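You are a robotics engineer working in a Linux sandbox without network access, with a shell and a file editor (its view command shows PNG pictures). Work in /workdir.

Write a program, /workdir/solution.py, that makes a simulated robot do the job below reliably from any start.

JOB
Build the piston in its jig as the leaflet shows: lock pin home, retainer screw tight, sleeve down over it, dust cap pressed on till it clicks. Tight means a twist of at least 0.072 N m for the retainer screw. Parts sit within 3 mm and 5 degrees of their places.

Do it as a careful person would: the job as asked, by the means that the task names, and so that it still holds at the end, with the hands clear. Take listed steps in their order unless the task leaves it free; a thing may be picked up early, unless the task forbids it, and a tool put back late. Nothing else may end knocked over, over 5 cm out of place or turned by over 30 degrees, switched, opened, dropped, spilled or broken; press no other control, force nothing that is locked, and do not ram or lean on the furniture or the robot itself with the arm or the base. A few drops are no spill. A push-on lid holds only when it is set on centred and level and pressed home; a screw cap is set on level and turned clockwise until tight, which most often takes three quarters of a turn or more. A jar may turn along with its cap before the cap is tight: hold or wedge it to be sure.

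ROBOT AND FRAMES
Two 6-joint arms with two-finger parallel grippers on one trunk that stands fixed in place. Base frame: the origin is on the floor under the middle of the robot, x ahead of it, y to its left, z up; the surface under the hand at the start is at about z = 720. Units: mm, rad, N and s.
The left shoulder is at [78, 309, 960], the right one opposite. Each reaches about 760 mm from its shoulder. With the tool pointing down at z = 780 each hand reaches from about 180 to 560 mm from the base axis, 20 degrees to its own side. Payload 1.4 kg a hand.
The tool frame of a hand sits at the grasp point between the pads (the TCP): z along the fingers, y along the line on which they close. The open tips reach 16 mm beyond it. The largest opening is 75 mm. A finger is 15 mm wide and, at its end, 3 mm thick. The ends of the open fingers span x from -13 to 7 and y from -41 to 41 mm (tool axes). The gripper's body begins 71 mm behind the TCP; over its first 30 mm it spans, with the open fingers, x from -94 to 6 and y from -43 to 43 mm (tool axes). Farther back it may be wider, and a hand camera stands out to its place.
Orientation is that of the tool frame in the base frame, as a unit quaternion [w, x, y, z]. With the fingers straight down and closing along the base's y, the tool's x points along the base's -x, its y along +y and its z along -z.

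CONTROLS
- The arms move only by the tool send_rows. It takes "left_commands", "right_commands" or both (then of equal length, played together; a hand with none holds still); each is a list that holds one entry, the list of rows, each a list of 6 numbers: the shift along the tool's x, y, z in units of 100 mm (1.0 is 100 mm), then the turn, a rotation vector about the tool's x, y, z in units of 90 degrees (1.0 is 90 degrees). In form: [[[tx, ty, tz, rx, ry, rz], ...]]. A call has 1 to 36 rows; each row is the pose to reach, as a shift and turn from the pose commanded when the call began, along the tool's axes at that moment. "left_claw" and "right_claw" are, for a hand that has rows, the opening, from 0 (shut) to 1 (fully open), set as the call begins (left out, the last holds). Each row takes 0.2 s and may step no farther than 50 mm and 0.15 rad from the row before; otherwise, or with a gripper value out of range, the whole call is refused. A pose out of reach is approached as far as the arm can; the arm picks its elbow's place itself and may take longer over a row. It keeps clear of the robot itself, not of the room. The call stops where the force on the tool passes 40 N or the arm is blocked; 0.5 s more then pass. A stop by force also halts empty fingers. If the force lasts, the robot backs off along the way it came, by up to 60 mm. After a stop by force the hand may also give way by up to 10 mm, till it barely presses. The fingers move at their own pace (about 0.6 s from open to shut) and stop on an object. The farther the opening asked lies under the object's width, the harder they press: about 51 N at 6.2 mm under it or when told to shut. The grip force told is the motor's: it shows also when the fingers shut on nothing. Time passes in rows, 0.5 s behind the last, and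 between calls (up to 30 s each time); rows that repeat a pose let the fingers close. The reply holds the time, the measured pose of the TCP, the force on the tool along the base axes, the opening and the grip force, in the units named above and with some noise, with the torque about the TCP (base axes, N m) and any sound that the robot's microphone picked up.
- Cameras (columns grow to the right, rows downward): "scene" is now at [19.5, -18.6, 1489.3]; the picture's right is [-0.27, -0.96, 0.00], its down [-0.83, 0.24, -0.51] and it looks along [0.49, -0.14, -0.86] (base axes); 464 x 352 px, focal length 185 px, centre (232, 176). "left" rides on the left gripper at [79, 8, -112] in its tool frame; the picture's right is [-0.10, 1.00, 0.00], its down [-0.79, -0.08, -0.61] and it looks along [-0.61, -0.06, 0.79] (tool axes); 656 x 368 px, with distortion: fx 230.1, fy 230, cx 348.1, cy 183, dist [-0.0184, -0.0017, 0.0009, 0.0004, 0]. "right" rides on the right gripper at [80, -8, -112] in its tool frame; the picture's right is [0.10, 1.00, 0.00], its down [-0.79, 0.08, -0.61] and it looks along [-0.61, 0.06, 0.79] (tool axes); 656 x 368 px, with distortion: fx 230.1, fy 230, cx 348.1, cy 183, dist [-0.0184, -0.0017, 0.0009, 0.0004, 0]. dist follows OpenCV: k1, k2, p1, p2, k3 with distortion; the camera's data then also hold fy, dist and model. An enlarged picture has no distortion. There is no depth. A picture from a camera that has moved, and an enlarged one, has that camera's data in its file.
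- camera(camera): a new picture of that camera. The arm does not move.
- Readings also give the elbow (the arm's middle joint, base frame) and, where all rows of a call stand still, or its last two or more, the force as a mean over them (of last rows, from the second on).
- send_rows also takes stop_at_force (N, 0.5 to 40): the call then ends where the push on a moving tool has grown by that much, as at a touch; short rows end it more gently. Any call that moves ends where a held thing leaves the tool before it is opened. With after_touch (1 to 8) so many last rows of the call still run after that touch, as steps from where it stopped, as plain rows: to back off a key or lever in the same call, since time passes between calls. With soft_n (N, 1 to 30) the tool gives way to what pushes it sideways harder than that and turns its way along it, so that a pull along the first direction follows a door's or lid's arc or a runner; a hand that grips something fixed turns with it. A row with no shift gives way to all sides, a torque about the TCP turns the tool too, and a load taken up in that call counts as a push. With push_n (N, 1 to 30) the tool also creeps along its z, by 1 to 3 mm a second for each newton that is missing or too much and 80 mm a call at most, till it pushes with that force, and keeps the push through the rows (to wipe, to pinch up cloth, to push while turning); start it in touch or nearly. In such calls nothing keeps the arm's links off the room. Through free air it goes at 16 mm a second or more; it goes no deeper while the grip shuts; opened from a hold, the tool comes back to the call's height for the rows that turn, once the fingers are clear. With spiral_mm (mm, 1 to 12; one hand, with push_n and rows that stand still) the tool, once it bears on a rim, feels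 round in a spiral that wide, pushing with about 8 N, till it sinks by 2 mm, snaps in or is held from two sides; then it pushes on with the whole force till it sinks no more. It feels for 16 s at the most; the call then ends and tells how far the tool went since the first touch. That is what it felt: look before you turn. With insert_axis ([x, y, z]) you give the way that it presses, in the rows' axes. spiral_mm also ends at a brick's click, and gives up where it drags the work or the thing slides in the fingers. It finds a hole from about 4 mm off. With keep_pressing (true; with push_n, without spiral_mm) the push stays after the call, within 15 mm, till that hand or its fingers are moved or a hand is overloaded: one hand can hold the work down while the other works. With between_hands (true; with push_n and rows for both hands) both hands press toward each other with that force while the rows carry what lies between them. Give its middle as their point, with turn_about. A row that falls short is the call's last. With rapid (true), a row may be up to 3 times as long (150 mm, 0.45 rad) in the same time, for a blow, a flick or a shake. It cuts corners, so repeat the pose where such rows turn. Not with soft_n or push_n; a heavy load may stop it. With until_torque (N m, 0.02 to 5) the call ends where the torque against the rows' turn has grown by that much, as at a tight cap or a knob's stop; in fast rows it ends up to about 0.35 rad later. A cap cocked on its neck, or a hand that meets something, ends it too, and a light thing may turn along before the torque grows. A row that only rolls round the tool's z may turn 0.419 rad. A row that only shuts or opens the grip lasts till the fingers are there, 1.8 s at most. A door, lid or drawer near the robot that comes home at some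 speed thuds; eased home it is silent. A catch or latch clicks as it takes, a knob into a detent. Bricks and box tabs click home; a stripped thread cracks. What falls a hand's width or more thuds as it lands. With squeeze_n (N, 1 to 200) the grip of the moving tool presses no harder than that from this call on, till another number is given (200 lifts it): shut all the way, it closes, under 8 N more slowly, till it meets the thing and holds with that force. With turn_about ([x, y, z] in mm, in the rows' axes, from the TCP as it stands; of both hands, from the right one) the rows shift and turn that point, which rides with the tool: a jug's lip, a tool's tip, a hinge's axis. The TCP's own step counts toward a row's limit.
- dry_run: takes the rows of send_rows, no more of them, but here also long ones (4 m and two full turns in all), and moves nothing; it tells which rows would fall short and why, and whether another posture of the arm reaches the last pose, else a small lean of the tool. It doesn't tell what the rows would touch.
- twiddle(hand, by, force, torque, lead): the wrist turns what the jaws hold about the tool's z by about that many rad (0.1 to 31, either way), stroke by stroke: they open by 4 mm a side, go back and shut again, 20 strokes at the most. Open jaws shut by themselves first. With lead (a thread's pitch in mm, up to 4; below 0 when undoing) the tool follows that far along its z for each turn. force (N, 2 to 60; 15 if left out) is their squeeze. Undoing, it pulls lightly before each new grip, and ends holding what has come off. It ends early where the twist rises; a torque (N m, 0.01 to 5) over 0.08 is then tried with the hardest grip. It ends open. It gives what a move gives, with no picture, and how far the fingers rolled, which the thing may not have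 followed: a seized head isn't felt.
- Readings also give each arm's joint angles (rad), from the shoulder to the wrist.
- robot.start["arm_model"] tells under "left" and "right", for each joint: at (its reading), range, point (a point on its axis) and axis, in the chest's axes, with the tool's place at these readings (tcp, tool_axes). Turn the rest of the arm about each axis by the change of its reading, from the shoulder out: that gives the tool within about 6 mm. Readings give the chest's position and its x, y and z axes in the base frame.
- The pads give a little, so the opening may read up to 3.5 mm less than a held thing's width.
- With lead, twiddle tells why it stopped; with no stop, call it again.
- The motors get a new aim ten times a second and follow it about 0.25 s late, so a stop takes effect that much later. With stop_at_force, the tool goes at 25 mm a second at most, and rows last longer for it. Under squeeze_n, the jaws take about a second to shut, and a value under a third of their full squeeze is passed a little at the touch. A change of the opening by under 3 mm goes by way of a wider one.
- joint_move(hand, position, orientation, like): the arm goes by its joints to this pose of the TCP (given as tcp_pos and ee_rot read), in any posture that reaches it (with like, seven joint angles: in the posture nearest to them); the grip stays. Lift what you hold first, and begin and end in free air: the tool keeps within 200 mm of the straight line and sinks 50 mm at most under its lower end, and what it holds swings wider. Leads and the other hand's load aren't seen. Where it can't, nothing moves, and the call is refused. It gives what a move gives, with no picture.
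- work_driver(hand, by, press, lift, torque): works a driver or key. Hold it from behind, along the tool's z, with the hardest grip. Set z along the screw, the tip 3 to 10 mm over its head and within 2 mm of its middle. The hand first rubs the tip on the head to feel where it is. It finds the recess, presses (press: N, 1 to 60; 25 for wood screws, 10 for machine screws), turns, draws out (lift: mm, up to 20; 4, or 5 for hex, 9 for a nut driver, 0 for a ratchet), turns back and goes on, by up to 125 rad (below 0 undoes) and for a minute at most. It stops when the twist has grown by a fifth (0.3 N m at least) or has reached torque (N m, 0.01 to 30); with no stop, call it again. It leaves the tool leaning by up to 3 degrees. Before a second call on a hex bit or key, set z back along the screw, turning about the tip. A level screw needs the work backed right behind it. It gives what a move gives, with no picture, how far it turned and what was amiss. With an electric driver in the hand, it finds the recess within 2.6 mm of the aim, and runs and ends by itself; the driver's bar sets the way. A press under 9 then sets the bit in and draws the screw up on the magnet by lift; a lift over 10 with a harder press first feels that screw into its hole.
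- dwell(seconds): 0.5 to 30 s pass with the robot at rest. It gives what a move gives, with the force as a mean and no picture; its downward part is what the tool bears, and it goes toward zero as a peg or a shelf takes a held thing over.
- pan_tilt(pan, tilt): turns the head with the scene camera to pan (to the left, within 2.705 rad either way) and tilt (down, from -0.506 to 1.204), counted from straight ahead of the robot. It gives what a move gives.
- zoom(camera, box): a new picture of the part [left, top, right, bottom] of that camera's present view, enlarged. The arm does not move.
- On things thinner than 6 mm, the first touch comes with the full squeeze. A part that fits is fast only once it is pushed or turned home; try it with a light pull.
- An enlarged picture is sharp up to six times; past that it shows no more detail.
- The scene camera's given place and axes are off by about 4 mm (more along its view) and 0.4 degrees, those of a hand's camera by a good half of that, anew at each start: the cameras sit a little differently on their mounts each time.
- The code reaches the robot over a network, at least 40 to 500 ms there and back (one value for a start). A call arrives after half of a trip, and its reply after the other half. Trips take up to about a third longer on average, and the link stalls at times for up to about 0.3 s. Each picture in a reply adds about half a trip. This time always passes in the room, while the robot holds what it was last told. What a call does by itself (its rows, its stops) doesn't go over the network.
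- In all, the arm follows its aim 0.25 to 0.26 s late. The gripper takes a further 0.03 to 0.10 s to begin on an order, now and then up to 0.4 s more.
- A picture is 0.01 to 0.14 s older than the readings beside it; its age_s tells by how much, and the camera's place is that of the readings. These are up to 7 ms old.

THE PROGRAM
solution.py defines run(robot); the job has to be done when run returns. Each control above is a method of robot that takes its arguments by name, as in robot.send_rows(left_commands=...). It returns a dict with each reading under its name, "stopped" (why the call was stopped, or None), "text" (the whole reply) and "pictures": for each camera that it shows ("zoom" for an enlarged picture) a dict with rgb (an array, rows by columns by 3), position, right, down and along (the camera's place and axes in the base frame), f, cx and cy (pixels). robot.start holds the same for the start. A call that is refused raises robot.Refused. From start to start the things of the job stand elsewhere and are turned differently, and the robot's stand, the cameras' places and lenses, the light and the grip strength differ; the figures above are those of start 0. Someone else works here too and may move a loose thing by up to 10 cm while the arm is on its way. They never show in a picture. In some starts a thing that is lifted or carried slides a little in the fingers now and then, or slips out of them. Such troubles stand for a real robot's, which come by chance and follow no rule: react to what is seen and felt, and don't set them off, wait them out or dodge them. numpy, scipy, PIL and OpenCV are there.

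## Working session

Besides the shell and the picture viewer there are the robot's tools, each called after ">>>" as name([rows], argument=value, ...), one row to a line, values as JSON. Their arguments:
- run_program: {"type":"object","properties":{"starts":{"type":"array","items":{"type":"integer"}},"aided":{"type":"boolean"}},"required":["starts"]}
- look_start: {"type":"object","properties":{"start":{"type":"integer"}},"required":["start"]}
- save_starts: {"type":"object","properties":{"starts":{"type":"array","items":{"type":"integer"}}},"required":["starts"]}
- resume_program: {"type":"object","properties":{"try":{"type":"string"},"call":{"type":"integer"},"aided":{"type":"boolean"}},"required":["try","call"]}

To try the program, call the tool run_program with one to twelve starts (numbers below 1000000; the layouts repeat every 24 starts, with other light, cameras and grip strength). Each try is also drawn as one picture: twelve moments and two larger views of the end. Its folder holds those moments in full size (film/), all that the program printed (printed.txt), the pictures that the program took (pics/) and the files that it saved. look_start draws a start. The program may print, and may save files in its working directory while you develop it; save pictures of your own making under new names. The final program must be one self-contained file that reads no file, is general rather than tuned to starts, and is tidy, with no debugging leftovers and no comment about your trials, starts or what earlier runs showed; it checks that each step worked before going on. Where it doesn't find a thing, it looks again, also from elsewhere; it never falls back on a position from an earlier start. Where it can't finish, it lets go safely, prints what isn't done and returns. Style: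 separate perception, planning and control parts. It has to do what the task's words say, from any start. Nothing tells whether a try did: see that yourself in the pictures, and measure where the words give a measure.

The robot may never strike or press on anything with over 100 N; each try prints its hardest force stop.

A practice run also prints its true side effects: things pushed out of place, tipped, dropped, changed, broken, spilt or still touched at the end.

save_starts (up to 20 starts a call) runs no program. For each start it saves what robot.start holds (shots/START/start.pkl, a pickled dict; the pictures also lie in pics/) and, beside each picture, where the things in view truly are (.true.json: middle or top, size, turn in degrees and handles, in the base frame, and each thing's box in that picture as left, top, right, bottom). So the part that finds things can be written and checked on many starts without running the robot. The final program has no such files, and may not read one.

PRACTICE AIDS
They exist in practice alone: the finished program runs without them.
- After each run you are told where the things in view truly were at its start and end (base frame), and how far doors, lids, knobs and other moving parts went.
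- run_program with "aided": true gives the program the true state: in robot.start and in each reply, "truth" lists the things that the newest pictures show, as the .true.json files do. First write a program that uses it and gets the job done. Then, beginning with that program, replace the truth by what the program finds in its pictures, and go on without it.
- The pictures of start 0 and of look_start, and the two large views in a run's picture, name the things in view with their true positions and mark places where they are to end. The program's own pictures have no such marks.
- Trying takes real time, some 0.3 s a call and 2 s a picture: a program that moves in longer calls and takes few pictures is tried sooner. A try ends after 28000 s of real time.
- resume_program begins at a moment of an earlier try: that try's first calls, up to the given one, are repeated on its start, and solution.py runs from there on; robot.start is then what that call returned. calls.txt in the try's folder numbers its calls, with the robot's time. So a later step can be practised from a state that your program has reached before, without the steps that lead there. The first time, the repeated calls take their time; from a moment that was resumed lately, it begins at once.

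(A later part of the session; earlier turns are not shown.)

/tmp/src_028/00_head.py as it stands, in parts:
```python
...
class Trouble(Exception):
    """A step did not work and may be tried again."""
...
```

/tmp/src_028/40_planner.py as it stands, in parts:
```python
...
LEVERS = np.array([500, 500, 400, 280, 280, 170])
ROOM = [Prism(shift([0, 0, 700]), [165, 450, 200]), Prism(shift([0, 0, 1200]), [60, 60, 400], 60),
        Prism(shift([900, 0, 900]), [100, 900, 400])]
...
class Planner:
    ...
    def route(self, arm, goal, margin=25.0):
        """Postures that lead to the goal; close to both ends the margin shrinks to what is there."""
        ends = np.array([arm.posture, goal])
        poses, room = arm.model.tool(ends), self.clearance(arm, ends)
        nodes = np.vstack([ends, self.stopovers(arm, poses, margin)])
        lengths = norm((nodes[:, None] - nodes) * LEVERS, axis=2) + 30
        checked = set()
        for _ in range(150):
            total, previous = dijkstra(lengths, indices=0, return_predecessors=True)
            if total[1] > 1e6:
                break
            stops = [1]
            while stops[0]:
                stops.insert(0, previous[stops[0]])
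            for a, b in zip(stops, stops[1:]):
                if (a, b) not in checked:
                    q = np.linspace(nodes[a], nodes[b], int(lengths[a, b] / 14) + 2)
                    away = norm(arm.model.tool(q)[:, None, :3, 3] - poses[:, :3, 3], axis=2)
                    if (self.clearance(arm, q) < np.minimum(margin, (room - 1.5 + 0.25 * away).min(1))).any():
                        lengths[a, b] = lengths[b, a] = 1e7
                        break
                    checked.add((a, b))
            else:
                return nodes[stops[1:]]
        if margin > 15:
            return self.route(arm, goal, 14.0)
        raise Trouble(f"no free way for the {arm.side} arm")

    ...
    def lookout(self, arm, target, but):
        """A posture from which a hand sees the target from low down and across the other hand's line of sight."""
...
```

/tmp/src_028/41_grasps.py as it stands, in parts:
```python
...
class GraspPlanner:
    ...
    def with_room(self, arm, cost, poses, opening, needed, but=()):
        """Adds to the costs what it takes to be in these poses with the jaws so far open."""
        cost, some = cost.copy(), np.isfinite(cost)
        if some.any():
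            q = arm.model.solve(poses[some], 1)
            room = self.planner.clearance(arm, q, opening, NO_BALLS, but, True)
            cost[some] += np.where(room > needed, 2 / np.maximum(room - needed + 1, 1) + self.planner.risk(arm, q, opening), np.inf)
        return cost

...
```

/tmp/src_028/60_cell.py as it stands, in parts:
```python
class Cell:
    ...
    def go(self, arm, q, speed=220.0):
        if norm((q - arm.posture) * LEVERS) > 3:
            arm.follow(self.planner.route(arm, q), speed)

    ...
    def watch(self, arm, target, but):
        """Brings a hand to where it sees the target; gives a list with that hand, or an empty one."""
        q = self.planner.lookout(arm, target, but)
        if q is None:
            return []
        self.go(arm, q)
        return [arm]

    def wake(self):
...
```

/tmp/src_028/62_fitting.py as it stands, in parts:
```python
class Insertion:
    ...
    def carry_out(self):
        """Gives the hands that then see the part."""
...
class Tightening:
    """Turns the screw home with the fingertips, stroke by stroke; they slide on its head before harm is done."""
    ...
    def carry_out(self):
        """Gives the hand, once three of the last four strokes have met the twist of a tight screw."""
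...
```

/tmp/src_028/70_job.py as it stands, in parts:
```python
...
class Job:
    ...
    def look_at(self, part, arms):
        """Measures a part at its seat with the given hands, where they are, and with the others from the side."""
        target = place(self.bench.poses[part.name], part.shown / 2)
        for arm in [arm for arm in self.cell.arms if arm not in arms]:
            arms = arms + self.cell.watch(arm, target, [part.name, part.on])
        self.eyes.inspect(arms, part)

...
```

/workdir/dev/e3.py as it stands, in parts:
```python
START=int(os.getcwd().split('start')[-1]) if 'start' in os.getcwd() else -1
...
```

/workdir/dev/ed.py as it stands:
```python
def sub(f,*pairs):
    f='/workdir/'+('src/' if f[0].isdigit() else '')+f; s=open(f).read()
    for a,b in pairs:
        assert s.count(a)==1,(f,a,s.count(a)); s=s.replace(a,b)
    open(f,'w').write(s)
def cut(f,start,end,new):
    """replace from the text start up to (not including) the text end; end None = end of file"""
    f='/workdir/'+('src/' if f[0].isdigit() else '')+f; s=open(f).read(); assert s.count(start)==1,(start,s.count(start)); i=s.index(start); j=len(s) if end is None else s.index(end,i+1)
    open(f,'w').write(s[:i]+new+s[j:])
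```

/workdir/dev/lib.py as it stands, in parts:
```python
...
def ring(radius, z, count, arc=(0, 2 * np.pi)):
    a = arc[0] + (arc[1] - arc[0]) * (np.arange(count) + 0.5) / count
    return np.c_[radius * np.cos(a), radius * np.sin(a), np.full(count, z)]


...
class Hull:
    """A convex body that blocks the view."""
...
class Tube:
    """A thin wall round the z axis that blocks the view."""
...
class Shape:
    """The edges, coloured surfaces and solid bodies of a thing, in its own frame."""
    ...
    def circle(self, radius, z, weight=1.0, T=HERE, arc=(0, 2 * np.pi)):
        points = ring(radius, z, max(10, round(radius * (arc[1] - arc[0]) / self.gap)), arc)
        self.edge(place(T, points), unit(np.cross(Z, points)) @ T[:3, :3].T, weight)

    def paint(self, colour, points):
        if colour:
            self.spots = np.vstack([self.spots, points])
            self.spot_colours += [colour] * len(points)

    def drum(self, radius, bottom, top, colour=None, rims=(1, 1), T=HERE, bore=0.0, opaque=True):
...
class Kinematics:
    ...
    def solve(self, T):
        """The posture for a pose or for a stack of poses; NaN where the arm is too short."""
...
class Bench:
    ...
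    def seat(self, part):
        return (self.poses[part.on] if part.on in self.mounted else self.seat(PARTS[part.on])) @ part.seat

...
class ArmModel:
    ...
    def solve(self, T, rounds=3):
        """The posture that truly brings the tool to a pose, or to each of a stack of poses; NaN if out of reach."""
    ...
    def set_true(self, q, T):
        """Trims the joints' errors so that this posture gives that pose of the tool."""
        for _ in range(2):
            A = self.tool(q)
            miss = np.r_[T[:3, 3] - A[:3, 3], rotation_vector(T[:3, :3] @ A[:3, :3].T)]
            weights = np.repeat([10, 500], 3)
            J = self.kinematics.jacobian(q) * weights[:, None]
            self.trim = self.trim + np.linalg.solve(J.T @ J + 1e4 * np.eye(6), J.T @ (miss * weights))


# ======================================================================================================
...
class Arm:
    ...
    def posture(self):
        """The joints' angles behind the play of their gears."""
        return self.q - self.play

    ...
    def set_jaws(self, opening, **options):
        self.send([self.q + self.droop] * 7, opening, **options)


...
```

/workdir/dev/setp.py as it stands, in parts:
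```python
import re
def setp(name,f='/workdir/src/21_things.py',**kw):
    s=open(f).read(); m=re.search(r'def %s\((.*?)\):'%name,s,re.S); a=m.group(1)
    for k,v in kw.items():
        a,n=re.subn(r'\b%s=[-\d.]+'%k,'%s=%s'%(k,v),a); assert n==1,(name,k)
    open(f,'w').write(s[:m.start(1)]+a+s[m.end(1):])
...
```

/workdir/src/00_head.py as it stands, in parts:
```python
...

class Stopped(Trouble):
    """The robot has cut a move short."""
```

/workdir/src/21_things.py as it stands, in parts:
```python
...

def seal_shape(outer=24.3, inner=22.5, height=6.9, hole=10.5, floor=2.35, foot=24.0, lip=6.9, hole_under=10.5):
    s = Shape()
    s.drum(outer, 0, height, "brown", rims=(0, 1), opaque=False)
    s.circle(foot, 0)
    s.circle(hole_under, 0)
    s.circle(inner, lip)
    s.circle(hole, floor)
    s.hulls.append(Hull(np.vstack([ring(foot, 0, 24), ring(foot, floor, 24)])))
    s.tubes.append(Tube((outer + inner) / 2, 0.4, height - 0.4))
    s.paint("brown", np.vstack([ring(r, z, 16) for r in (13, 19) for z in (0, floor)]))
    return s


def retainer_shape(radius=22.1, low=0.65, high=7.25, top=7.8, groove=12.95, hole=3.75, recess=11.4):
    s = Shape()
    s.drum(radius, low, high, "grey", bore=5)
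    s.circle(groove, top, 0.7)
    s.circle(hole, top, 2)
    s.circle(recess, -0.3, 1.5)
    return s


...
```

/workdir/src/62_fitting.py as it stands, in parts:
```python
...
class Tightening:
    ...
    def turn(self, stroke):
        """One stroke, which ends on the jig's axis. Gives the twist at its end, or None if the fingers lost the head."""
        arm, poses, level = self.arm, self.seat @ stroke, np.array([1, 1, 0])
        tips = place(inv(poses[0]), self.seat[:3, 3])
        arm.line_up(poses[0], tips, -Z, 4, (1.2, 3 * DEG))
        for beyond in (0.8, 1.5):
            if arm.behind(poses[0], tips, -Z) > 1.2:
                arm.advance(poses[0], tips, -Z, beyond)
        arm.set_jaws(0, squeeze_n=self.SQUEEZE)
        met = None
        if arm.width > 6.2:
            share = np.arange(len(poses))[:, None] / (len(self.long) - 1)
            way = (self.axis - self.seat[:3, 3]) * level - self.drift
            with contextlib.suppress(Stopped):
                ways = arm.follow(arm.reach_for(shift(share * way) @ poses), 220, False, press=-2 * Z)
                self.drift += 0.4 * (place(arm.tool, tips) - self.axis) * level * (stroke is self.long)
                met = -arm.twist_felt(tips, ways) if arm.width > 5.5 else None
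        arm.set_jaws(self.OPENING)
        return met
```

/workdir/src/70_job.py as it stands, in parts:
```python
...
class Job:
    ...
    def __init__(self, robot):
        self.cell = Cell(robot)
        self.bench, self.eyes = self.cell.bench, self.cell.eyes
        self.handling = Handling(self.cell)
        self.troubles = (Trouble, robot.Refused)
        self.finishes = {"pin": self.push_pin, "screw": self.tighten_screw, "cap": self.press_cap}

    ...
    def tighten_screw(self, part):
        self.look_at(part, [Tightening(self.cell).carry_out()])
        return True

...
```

```bash
cd /workdir/dev; cat harness.py; echo ------; cat e3.py; echo; echo -----; cat e4.py; ls ../runs/02[678]*/v | grep -E "st_|:" | tr '\n' ' '; ls ../runs/028_start10/v | sed 's/c[0-9]*_//' | sort | uniq -c
```

```text
# ---- dev harness ----
import pickle,os,time,traceback
from PIL import Image
np.set_printoptions(precision=2,suppress=True,linewidth=170)
CAP=3300
class TimeUp(BaseException): pass
class Proxy:
    def __init__(s,robot): s.r=robot; s.start=robot.start; s.n=0; s.Refused=robot.Refused; s.truth={}; s.clock=0
    def __getattr__(s,k):
        if k.startswith('__'): raise AttributeError(k)
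        def f(**a):
            out=getattr(s.r,k)(**a); s.n+=1; s.clock=out.get('clock',s.clock); s.last=out
            for t in out.get('truth') or []: s.truth[t['name']]=t
            if out.get('stopped') or out.get('heard') or 'out of reach' in out.get('text',''): print('   [reply %d]'%s.n,str(out.get('stopped'))[:110],'heard',out.get('heard'),'out of reach' in out.get('text',''),flush=True)
            if s.clock>CAP: raise TimeUp()
            return out
        return f
def plain(o,memo):
    if isinstance(o,Proxy): return ('proxy',)
    for n,k in KINDS.items():
        if o is k.shape: return ('shape',n)
    if isinstance(o,dict): return ('dict',{k:plain(v,memo) for k,v in o.items()})
    if isinstance(o,(list,tuple)): return ('list' if isinstance(o,list) else 'tuple',[plain(v,memo) for v in o])
    if type(o).__name__ in globals() and hasattr(o,'__dict__') and type(o).__name__!='Rotation':
        if id(o) in memo: return ('ref',id(o))
        memo[id(o)]=1; return ('obj',type(o).__name__,id(o),plain(vars(o),memo))
    return ('raw',o)
def unplain(p,memo,proxy):
    k=p[0]
    if k=='proxy': return proxy
    if k=='shape': return KINDS[p[1]].shape
    if k=='dict': return {a:unplain(b,memo,proxy) for a,b in p[1].items()}
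    if k in('list','tuple'): return (list if k=='list' else tuple)(unplain(v,memo,proxy) for v in p[1])
    if k=='ref': return memo[p[1]]
    if k=='obj':
        o=memo[p[2]]=object.__new__(globals()[p[1]]); vars(o).update(unplain(p[3],memo,proxy)); return o
    return p[1]
def save(label,job):
    pickle.dump((PX.n,plain(job,{})),open('ck_%s.pkl'%label,'wb')); print('== checkpoint',label,'call',PX.n,'t %.0f cpu %.0f'%(PX.clock,time.process_time()))
def restore(path):
    PX.n,p=pickle.load(open(path,'rb')); return unplain(p,{},PX)
def proxy(robot):
    global PX; PX=Proxy(robot); return PX
NV=[0]
def keep(view,things,label):
    NV[0]+=1; os.makedirs('v',exist_ok=True)
    pickle.dump(dict(rgb=view.rgb,f=view.focal,c=view.centre+.5,pose=view.pose,screens=plain(view.screens,{}),things=plain(list(things),{})),open('v/%03d_c%d_%s.pkl'%(NV[0],PX.n,label),'wb'))
_Fit=Fit.__init__
def wrap_method(cls,name,after):
    f=getattr(cls,name)
    def g(*a,**k):
        r=f(*a,**k); after(r,*a,**k); return r
    setattr(cls,name,g)
def sd(info):
    return np.sqrt(np.diag(np.linalg.inv(info+1e-6*np.eye(6))))*np.repeat([1,1/DEG],3)
def show(T): return untwist(T)*np.repeat([1,1/DEG],3)
def log(*a): print('[%d %.0fs]'%(PX.n,PX.clock),*a,flush=True)
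def before_method(cls,name,before):
    f=getattr(cls,name)
    def g(*a,**k):
        before(*a,**k); return f(*a,**k)
    setattr(cls,name,g)
LOOKS=[]
def instrument(views=True):
    wrap_method(Eyes,'look',lambda v,e,arm,*a: LOOKS.append((v,arm.side)))
    def flush(e,names,label,last=4):
        if views:
            for v,side in LOOKS[-last:]:
                th=[(e.bench.shapes[n],e.bench.poses[n]) for n in names if n in e.bench.poses]+[(e.bench.shapes[a.load],a.tool@a.grip) for a in e.arms if a.load]
                keep(v,th,label+'_'+side[0])
        LOOKS.clear()
    globals()['flush']=flush
    f0=Eyes.examine; s0=settle_on; SC=[]
    def so(*a,**k):
        r=s0(*a,**k); SC.append(round(r.score,2) if r else None); return r
    globals()['settle_on']=so
    def examine(e,arm,name,**a):
        T=e.bench.poses[name]; t=arm.tool; SC.clear(); r=f0(e,arm,name,**a); U=e.bench.poses[name]
        log('examine',name,arm.side,a or '',r and round(r.score,2),'at',e.bench.middle(name),U[:3,2],'moved',place(U,KINDS[name].middle)-place(T,KINDS[name].middle),'turn',rotation_vector(U[:3,:3]@T[:3,:3].T)/DEG,'dz %.1f'%(arm.tool-t)[2,3],'scores',np.array(SC))
        LOOKS[-1][0].pose=arm.camera; flush(e,[name],('st_' if a else 'ex_')+name,1); return r
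    Eyes.examine=examine
    def ins(r,e,arms,part):
        log('inspect',part.name,'score %.2f edges %.2f worst %.2f col %.2f'%(r.score,r.edges,r.worst,r.colour),show(inv(e.bench.seat(part))@r.pose),'misfit',e.bench.misfit(part)*[1,1,1/DEG]); flush(e,['jig',part.name],'done_'+part.name)
    wrap_method(Eyes,'gauge_stack',lambda r,e,arms: flush(e,['retainer'],'gauge',1))
    r0=Eyes.refine
    def refine(e,arm,name):
        T=e.bench.poses[name]; t=arm.tool; r=r0(e,arm,name); U=e.bench.poses[name]
        log('refine',name,'score %.2f seen %.2f'%(r.score,r.seen),'moved',place(U,KINDS[name].middle)-place(T,KINDS[name].middle),'turn',rotation_vector(U[:3,:3]@T[:3,:3].T)/DEG,'dz %.1f'%(arm.tool-t)[2,3])
        LOOKS[-1][0].pose=arm.camera; flush(e,[name],'rf_'+name,1); return r
    Eyes.refine=refine
    TW={}
    def tf(r,arm,p,ways):
        mz=(arm.moment+np.cross(-arm.tool[:3,:3]@p/1000,arm.force))[2]; TW.update(mz=mz,tw=-2*r-mz,w=arm.width,end=place(arm.tool,p))
    wrap_method(Arm,'twist_felt',tf)
    def tn(r,t,stroke):
        log('stroke',len(stroke),'met',r and round(r,3),*(['Mz %.3f tw %.3f w %.1f'%(TW['mz'],TW['tw'],TW['w']),'end',TW['end']-[*t.axis[:2],t.seat[2,3]]] if TW else []),'seat',t.seat[:2,3]-t.axis[:2]); TW.clear()
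    wrap_method(Tightening,'turn',tn)
    wrap_method(Eyes,'pick_out',lambda r,e,v,n,rests: PX.clock>20 and (log('pick_out',n,*([e.bench.middle(n).round(),e.bench.poses[n][:3,2]] if n in e.bench.poses else [None])),keep(v,[(e.bench.shapes[n],e.bench.poses[n])] if n in e.bench.poses else [],'search_'+n)))
    wrap_method(Eyes,'survey',lambda r,e: log('survey',{n:e.bench.middle(n).round().tolist() for n in KINDS if n in e.bench.poses}))
    wrap_method(GraspPlanner,'choose_stroke',lambda r,g,*a: log('choose_stroke',r[0].side,len(r[1]),'tilt %d'%round(np.arccos(-r[1][0][2,2])/DEG)))
    wrap_method(Eyes,'inspect',ins)
    wrap_method(GraspPlanner,'choose_push',lambda m,g,part,seat: log('push',m.arm.side,'cost %.1f'%m.cost,'z',(seat@m.grasp)[:3,2],'y',(seat@m.grasp)[:3,1],'lever',g.leverage((seat@m.grasp)[None],seat)))
    def fl(fit,e,arm,views,*a):
        log('  load',arm.load,len(views),'edges',np.array([Fit.judge(v,e.bench.shapes[arm.load],fit.pose)[0] for v in views]),'change',show(fit.pose@inv(arm.tool@arm.grip))[3:],place(fit.pose,PARTS[arm.load].tip)-place(arm.tool@arm.grip,PARTS[arm.load].tip),'w %.1f'%arm.width)
    wrap_method(Eyes,'fit_load',fl)
    wrap_method(Eyes,'fit_seated',lambda fit,e,name,views,*a,**k: log('  seated',name,'edges',np.array([Fit.judge(v,e.bench.shapes[name],fit.pose)[0] for v in views]),'at',place(inv(e.bench.poses['jig']),fit.pose[:3,3]),'axis',(fit.pose[:3,2]@e.bench.poses['jig'][:3,:3])/DEG))
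    wrap_method(Eyes,'register',lambda fit,e,arm,v: log('  reg',arm.side,'%.2f'%fit.edges,show(inv(e.bench.poses['jig'])@fit.pose)))
    wrap_method(Eyes,'check_grip',lambda r,e,arm: flush(e,[],'grip_'+arm.load,1))
    def me(r,e,arm,obs,part):
        flush(e,['jig',part.on],'me_'+part.name); T=inv(e.bench.seat(part))@arm.tool@arm.grip
        log('measure',part.name,'tip',place(T,part.tip)-part.tip,'axis',T[:2,2]/DEG,'spin %.1f'%(bearing(T[:3,0])/DEG))
    wrap_method(Eyes,'measure',me)
    wrap_method(Arm,'line_up',lambda r,arm,T,p,way,gap,tol,*a: log('line_up',r,'lead',arm.lead_joint(p,way)[0],'miss',arm.miss(T,p,way,gap,tol)[0]))
    wrap_method(Arm,'advance',lambda r,arm,T,p,way,*a,**k: log('advance',a,'off',place(arm.tool,p)-place(T,p),'rot',rotation_vector(arm.tool[:3,:3]@T[:3,:3].T)/DEG))
    wrap_method(Arm,'line',lambda r,arm,T,*a,**k: log('line',arm.side[0],'off',(arm.tool-T)[:3,3],'rot',rotation_vector(arm.tool[:3,:3]@T[:3,:3].T)/DEG))
    wrap_method(Arm,'set_jaws',lambda r,arm,o,**k: log('jaws',arm.side[0],o,'->',arm.width))
    def ch(m,g,part):
        part=m.part; r=(m,m.seats); d=lambda T:'tilt %d slope %d'%(np.arccos(-T[2,2])/DEG*np.sign(-T[2,0]),abs(np.arcsin(T[2,1]))/DEG)
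        log('choose',part.name,m.arm.side,'hold',part.holds.index(m.hold),'seat' if r[1] else 'TOPPLE' if m.topples else 'LAY','cost %.1f'%m.cost,'spare %d skew %d'%(m.opening-m.hold.width,m.skew/DEG),d(m.tool_on(g.bench.poses[part.name])),'|',d(m.goal@m.grasp))
    wrap_method(GraspPlanner,'choose',ch)
    wrap_method(Arm,'lean',lambda r,arm,T,p,F,*a,**k: log('  lean F %.1f'%norm(F),'off',place(arm.tool,p)-place(T,p),'rot',rotation_vector(arm.tool[:3,:3]@T[:3,:3].T)/DEG,'read',arm.force))
    wrap_method(Arm,'feed',lambda r,arm,T,p,way,*a,**k: log('feed',r,'left %.1f'%arm.behind(T,p,way)))
    def nl(arm,goal,ways):
        import sys
        with open('lag.txt','a') as f: f.write(' '.join([arm.side,sys._getframe(2).f_code.co_name]+['%.5f'%x for x in np.r_[arm.q,arm.aim,ways,goal-arm.posture,arm.droop,arm.band]])+'\n')
    before_method(Arm,'note_lag',nl)
------
START=int(os.getcwd().split('start')[-1]) if 'start' in os.getcwd() else -1
def dev_run(robot,ck=None,only=None):
    px=proxy(robot); job=Job(px)
    if ck:
        c=restore(ck); job.cell=c; job.bench=c.bench; job.eyes=c.eyes; job.handling=Handling(c)
    instrument(); t0=time.time()
    try:
        if not ck: job.cell.wake(); save('woken',job.cell)
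        for part in PARTS.values():
            if part.name in job.bench.mounted or only and part.name not in only: continue
            try: job.mount(part)
            except job.troubles as t:
                print('FAILED',part.name,t); break
            save(part.name,job.cell); print('== real %.0f'%(time.time()-t0))
        job.withdraw()
    except TimeUp: print('TIME UP')
    except Exception: traceback.print_exc(file=__import__('sys').stdout)
    print('MOUNTED',job.bench.mounted,'t %.0f'%PX.clock)
def run(robot):
    if START in (4,1): Tightening.SQUEEZE=200
    dev_run(robot)

-----
START=int(os.getcwd().split('start')[-1]) if 'start' in os.getcwd() else -1
# part: (angle from upright or None, where)
DROPS={1:{'seal':(140,'way'),'screw':(None,'way'),'cap':(150,'way')},
       10:{'rod':(None,'board'),'retainer':(140,'way'),'sleeve':(70,'way')},
       4:{'pin':(None,'board'),'retainer':(10,'board'),'sleeve':(165,'way')},
       2:{'seal':(10,'board'),'screw':(None,'plate'),'cap':(10,'plate')}}
def test_drop(job,move,angle,where):
    cell=job.cell; arm=move.arm; b=job.bench; part=move.part; kind=KINDS[part.name]; rng=np.random.default_rng(START+len(part.name))
    a=place(job.handling.origin,kind.middle); j=b.poses['jig'][:3,3]; best=None
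    for k in range(60):
        if where=='way': spot=a+(j-a)*rng.uniform(.15,.55)+rng.normal(0,15+k,3)
        elif where=='board': spot=place(b.poses['board'],[rng.uniform(-90,90),rng.choice([-1,1])*(45+0.2*min(kind.radius,40)),0])
        else: spot=place(b.poses['jig'],[rng.uniform(-55,20),np.sign(a[1]-j[1])*(65+(0.2*kind.radius if kind.radius>15 else -12)),0])
        spot[2]=TABLE+kind.radius+45+k*1.5
        n=1500; R=Rotation.random(n,random_state=k).as_matrix() if angle is not None else rotation(np.outer(rng.uniform(-3,3,n),Z)+rng.normal(0,.2,(n,3)))@(arm.tool@arm.grip)[:3,:3]
        P=frame(R,spot)@shift(-kind.middle); q=arm.model.solve(P@inv(arm.grip),1)
        err=abs(np.arccos(P[:,2,2])/DEG-angle) if angle is not None else np.zeros(n)
        ok=(arm.kinematics.slack(q)>.15)&(err<12+k/2)
        if ok.any():
            q=q[ok]; good=cell.planner.clearance(arm,q)>18
            if good.any(): q=q[good]; best=q[norm((q-arm.posture)*LEVERS,axis=1).argmin()]; break
    if best is None: log('no drop pose'); return
    cell.go(arm,best,150); T=arm.tool@arm.grip
    log('TEST DROP',part.name,place(T,kind.middle),'axis',T[:3,2])
    job.eyes.last_seen[part.name]=np.r_[place(T,kind.middle)[:2],TABLE]; arm.load=None; arm.set_jaws(OPEN)
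    raise Trouble('test drop')
def dev_run(robot,ck=None,only=None,drops={}):
    px=proxy(robot); job=Job(px); drops=dict(drops)
    if ck:
        c=restore(ck); job.cell=c; job.bench=c.bench; job.eyes=c.eyes; job.handling=Handling(c)
    instrument(); t0=time.time()
    f0=Handling.fetch
    def fetch(h,part):
        m=f0(h,part)
        if part.name in drops: test_drop(job,m,*drops.pop(part.name))
        return m
    Handling.fetch=fetch
    wrap_method(Eyes,'examine',lambda r,e,arm,name,**k: k and log('   truth',[(t['name'],t.get('middle'),t.get('turn')) for t in PX.truth.values() if name in t['name']]))
    try:
        if not ck: job.cell.wake(); save('woken',job.cell)
        failed=False
        for part in PARTS.values():
            if part.name in job.bench.mounted or only and part.name not in only: continue
            if failed:
                if part.name not in drops: continue
                for k in range(4):
                    try:
                        if k: job.recover(part)
                        m=job.handling.fetch(part); log('FETCHED',part.name); job.handling.lay_down(m,job.handling.origin); break
                    except job.troubles as t: print(part.name,t)
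                continue
            try: job.mount(part)
            except job.troubles as t:
                print('FAILED',part.name,t); failed=True; job.withdraw(); continue
            save(part.name,job.cell); print('== real %.0f'%(time.time()-t0))
        job.withdraw()
    except TimeUp: print('TIME UP')
    except Exception: traceback.print_exc(file=__import__('sys').stdout)
    print('MOUNTED',job.bench.mounted,'t %.0f'%PX.clock)
def run(robot):
    dev_run(robot,drops=DROPS.get(START,{}))
../runs/026_start0/v: ../runs/026_start3/v: ../runs/026_start6/v: ../runs/026_start9/v: ../runs/027_start1/v: ../runs/027_start10/v: ../runs/027_start4/v: ../runs/027_start9/v: ../runs/028_start1/v: 109_c326_st_screw_r.pkl ../runs/028_start10/v: 005_c68_st_rod_r.pkl 012_c100_st_rod_r.pkl 015_c117_st_rod_l.pkl 018_c133_st_rod_r.pkl 023_c158_st_rod_l.pkl 194_c689_st_sleeve_r.pkl 196_c698_st_sleeve_r.pkl 198_c710_st_sleeve_r.pkl 200_c719_st_sleeve_r.pkl 202_c728_st_sleeve_r.pkl ../runs/028_start2/v: 068_c248_st_seal_r.pkl 075_c275_st_seal_l.pkl 082_c311_st_seal_l.pkl 089_c350_st_seal_l.pkl 096_c382_st_seal_l.pkl 102_c414_st_seal_l.pkl 110_c451_st_seal_l.pkl 119_c486_st_seal_l.pkl 125_c507_st_seal_l.pkl 132_c546_st_seal_l.pkl 140_c575_st_seal_l.pkl 143_c587_st_seal_l.pkl 152_c623_st_seal_l.pkl 159_c652_st_seal_l.pkl 167_c684_st_seal_l.pkl 175_c713_st_seal_l.pkl 182_c739_st_seal_l.pkl 190_c774_st_seal_l.pkl 197_c804_st_seal_l.pkl 205_c836_st_seal_l.pkl 212_c869_st_seal_l.pkl 222_c920_st_screw_l.pkl 231_c964_st_screw_l.pkl 239_c993_st_screw_l.pkl 248_c1041_st_cap_r.pkl 255_c1058_st_cap_r.pkl 265_c1098_st_cap_l.pkl 272_c1122_st_cap_l.pkl ../runs/028_start4/v: 028_c147_st_pin_r.pkl 032_c169_st_pin_r.pkl 095_c350_st_retainer_r.pkl       1 001_ex_rod_l.pkl
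      1 002_rf_rod_l.pkl
      1 003_grip_rod_l.pkl
      1 004_search_rod.pkl
      1 005_st_rod_r.pkl
      1 006_ex_rod_r.pkl
      1 007_rf_rod_r.pkl
      1 008_grip_rod_r.pkl
      1 009_grip_rod_r.pkl
      1 010_ex_rod_r.pkl
      1 011_search_rod.pkl
      1 012_st_rod_r.pkl
      1 013_ex_rod_r.pkl
      1 014_search_rod.pkl
      1 015_st_rod_l.pkl
      1 016_ex_rod_r.pkl
      1 017_search_rod.pkl
      1 018_st_rod_r.pkl
      1 019_ex_rod_l.pkl
      1 020_rf_rod_l.pkl
      1 021_grip_rod_l.pkl
      1 022_search_rod.pkl
      1 023_st_rod_l.pkl
      1 024_ex_rod_l.pkl
      1 025_rf_rod_l.pkl
      1 026_grip_rod_l.pkl
      1 027_me_rod_l.pkl
      1 028_me_rod_l.pkl
      1 029_me_rod_r.pkl
      1 030_me_rod_r.pkl
      1 031_me_rod_l.pkl
      1 032_me_rod_l.pkl
      1 033_me_rod_r.pkl
      1 034_me_rod_r.pkl
      1 035_me_rod_l.pkl
      1 036_me_rod_l.pkl
      1 037_me_rod_r.pkl
      1 038_me_rod_r.pkl
      1 039_done_rod_l.pkl
      1 040_done_rod_l.pkl
      1 041_done_rod_r.pkl
      1 042_done_rod_r.pkl
      1 043_ex_pin_r.pkl
      1 044_rf_pin_r.pkl
      1 045_grip_pin_r.pkl
      1 046_me_pin_r.pkl
      1 047_me_pin_r.pkl
      1 048_me_pin_l.pkl
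      1 049_me_pin_l.pkl
      1 050_me_pin_r.pkl
      1 051_me_pin_r.pkl
      1 052_me_pin_l.pkl
      1 053_me_pin_l.pkl
      1 054_me_pin_r.pkl
      1 055_me_pin_r.pkl
      1 056_me_pin_l.pkl
      1 057_me_pin_l.pkl
      1 058_done_pin_r.pkl
      1 059_done_pin_r.pkl
      1 060_done_pin_l.pkl
      1 061_done_pin_l.pkl
      1 062_done_pin_l.pkl
      1 063_done_pin_l.pkl
      1 064_done_pin_r.pkl
      1 065_done_pin_r.pkl
      1 066_ex_seal_r.pkl
      1 067_rf_seal_r.pkl
      1 068_grip_seal_r.pkl
      1 069_me_seal_r.pkl
      1 070_me_seal_r.pkl
      1 071_me_seal_l.pkl
      1 072_me_seal_l.pkl
      1 073_me_seal_r.pkl
      1 074_me_seal_r.pkl
      1 075_me_seal_l.pkl
      1 076_me_seal_l.pkl
      1 077_me_seal_r.pkl
      1 078_me_seal_r.pkl
      1 079_me_seal_l.pkl
      1 080_me_seal_l.pkl
      1 081_me_seal_r.pkl
      1 082_me_seal_r.pkl
      1 083_me_seal_l.pkl
      1 084_me_seal_l.pkl
      1 085_done_seal_r.pkl
      1 086_done_seal_r.pkl
      1 087_done_seal_l.pkl
      1 088_done_seal_l.pkl
      1 089_ex_retainer_r.pkl
      1 090_rf_retainer_r.pkl
      1 091_grip_retainer_r.pkl
      1 092_me_retainer_r.pkl
      1 093_me_retainer_r.pkl
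      1 094_me_retainer_l.pkl
      1 095_me_retainer_l.pkl
      1 096_me_retainer_r.pkl
      1 097_me_retainer_r.pkl
      1 098_me_retainer_l.pkl
      1 099_me_retainer_l.pkl
      1 100_me_retainer_r.pkl
      1 101_me_retainer_r.pkl
      1 102_me_retainer_l.pkl
      1 103_me_retainer_l.pkl
      1 104_me_retainer_r.pkl
      1 105_me_retainer_r.pkl
      1 106_me_retainer_l.pkl
      1 107_me_retainer_l.pkl
      1 108_me_retainer_r.pkl
      1 109_me_retainer_r.pkl
      1 110_me_retainer_l.pkl
      1 111_me_retainer_l.pkl
      1 112_me_retainer_r.pkl
      1 113_me_retainer_r.pkl
      1 114_me_retainer_l.pkl
      1 115_me_retainer_l.pkl
      1 116_me_retainer_r.pkl
      1 117_me_retainer_r.pkl
      1 118_me_retainer_l.pkl
      1 119_me_retainer_l.pkl
      1 120_me_retainer_r.pkl
      1 121_me_retainer_r.pkl
      1 122_me_retainer_l.pkl
      1 123_me_retainer_l.pkl
      1 124_me_retainer_r.pkl
      1 125_me_retainer_r.pkl
      1 126_me_retainer_l.pkl
      1 127_me_retainer_l.pkl
      1 128_me_retainer_r.pkl
      1 129_me_retainer_r.pkl
      1 130_me_retainer_l.pkl
      1 131_me_retainer_l.pkl
      1 132_me_retainer_r.pkl
      1 133_me_retainer_r.pkl
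      1 134_me_retainer_l.pkl
      1 135_me_retainer_l.pkl
      1 136_me_retainer_r.pkl
      1 137_me_retainer_r.pkl
      1 138_me_retainer_l.pkl
      1 139_me_retainer_l.pkl
      1 140_me_retainer_r.pkl
      1 141_me_retainer_r.pkl
      1 142_me_retainer_l.pkl
      1 143_me_retainer_l.pkl
      1 144_done_retainer_r.pkl
      1 145_done_retainer_r.pkl
      1 146_done_retainer_l.pkl
      1 147_done_retainer_l.pkl
      1 148_ex_screw_r.pkl
      1 149_rf_screw_r.pkl
      1 150_grip_screw_r.pkl
      1 151_me_screw_r.pkl
      1 152_me_screw_r.pkl
      1 153_me_screw_l.pkl
      1 154_me_screw_l.pkl
      1 155_me_screw_r.pkl
      1 156_me_screw_r.pkl
      1 157_me_screw_l.pkl
      1 158_me_screw_l.pkl
      1 159_me_screw_r.pkl
      1 160_me_screw_r.pkl
      1 161_me_screw_l.pkl
      1 162_me_screw_l.pkl
      1 163_done_screw_r.pkl
      1 164_done_screw_r.pkl
      1 165_done_screw_l.pkl
      1 166_done_screw_l.pkl
      1 167_gauge_r.pkl
      1 168_gauge_r.pkl
      1 169_gauge_r.pkl
      1 170_gauge_r.pkl
      1 171_gauge_r.pkl
      1 172_gauge_r.pkl
      1 173_gauge_r.pkl
      1 174_gauge_r.pkl
      1 175_gauge_r.pkl
      1 176_gauge_r.pkl
      1 177_gauge_r.pkl
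      1 178_gauge_r.pkl
      1 179_gauge_r.pkl
      1 180_gauge_r.pkl
      1 181_gauge_r.pkl
      1 182_gauge_r.pkl
      1 183_gauge_r.pkl
      1 184_gauge_r.pkl
      1 185_gauge_r.pkl
      1 186_done_screw_r.pkl
      1 187_done_screw_r.pkl
      1 188_done_screw_l.pkl
      1 189_done_screw_l.pkl
      1 190_ex_sleeve_l.pkl
      1 191_rf_sleeve_l.pkl
      1 192_grip_sleeve_l.pkl
      1 193_search_sleeve.pkl
      1 194_st_sleeve_r.pkl
      1 195_search_sleeve.pkl
      1 196_st_sleeve_r.pkl
      1 197_search_sleeve.pkl
      1 198_st_sleeve_r.pkl
      1 199_search_sleeve.pkl
      1 200_st_sleeve_r.pkl
      1 201_search_sleeve.pkl
      1 202_st_sleeve_r.pkl
```

```bash
cd /workdir/dev; cat > /tmp/e.py <<'EOF'
from ed import *
cut('21_things.py','def seal_shape','def retainer_shape','''def seal_shape(outer=24.3, inner=22.65, height=6.9, hole=10.4, floor=2.25, foot=24.1, bevel=0.75):
    s = Shape()
    s.drum(outer, bevel, height, "brown", rims=(0, 1), opaque=False)
    for radius, z in ((foot, bevel), (hole, bevel), (hole, floor), (inner, height - 0.1)):
        s.circle(radius, z)
    s.hulls.append(Hull(np.vstack([ring(foot, bevel, 24), ring(foot, floor, 24)])))
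    s.tubes.append(Tube((outer + inner) / 2, bevel + 0.4, height - 0.5))
    s.paint("brown", np.vstack([ring(r, z, 16) for r in (13, 19) for z in (bevel, floor)]))
    s.skin = np.vstack([s.skin, ring(foot - bevel, 0, 12)])
    return s


''')
sub('41_grasps.py',('q = arm.model.solve(poses[some], 1)','q = arm.model.solve(poses[some], 2)'))
sub('40_planner.py',('[165, 450, 200]','[183, 450, 200]'))
sub('60_cell.py',('''        q = self.planner.lookout(arm, target, but)
        if q is None:
            return []
        self.go(arm, q)
        return [arm]
''','''        for _ in range(2):
            q = self.planner.lookout(arm, target, but)
            with contextlib.suppress(NoWay):
                if q is not None:
                    self.go(arm, q)
                    return [arm]
        return []
'''))
sub('00_head.py',('''class Stopped(Trouble):''','''class NoWay(Trouble):
    """No free way leads to a posture."""


class Stopped(Trouble):'''))
sub('40_planner.py',('raise Trouble(f"no free way','raise NoWay(f"no free way'))
sub('62_fitting.py',('''        arm.set_jaws(0, squeeze_n=self.SQUEEZE)
        met = None
        if arm.width > 6.2:
            share = np.arange(len(poses))[:, None] / (len(self.long) - 1)
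            way = (self.axis - self.seat[:3, 3]) * level - self.drift
            with contextlib.suppress(Stopped):
                ways''','''        share = np.arange(len(poses))[:, None] / (len(self.long) - 1)
        way = (self.axis - self.seat[:3, 3]) * level - self.drift
        met = None
        with contextlib.suppress(Stopped):
            arm.set_jaws(0, squeeze_n=self.SQUEEZE)
            if arm.width > 6.2:
                ways'''))
sub('70_job.py',('''        self.look_at(part, [Tightening(self.cell).carry_out()])
        return True''','''        if not self.screw_is_tight:
            arm = Tightening(self.cell).carry_out()
            self.screw_is_tight = True
            self.look_at(part, [arm])
        return True'''),('''        self.finishes =''','''        self.screw_is_tight = False
        self.finishes ='''))
sub('dev/e3.py',("    if START in (4,1): Tightening.SQUEEZE=200\n",""))
EOF
cat ed.py; PYTHONPATH=. python3 /tmp/e.py && cd .. && python3 build.py lib && cd dev && python3 vw.py 028_start2 '*c1041_st*' '*c1043_ex*' '*c1058_st*' '*c1060_ex*' '*c1098_st*' '*c1100_ex*' -c 3 -s 0.66 -n
```

```text
def sub(f,*pairs):
    f='/workdir/'+('src/' if f[0].isdigit() else '')+f; s=open(f).read()
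    for a,b in pairs:
        assert s.count(a)==1,(f,a,s.count(a)); s=s.replace(a,b)
    open(f,'w').write(s)
def cut(f,start,end,new):
    """replace from the text start up to (not including) the text end; end None = end of file"""
    f='/workdir/'+('src/' if f[0].isdigit() else '')+f; s=open(f).read(); assert s.count(start)==1,(start,s.count(start)); i=s.index(start); j=len(s) if end is None else s.index(end,i+1)
    open(f,'w').write(s[:i]+new+s[j:])
248_c1041_st_cap_r.pkl 249_c1043_ex_cap_r.pkl 255_c1058_st_cap_r.pkl 256_c1060_ex_cap_r.pkl 265_c1098_st_cap_l.pkl 266_c1100_ex_cap_l.pkl 
```

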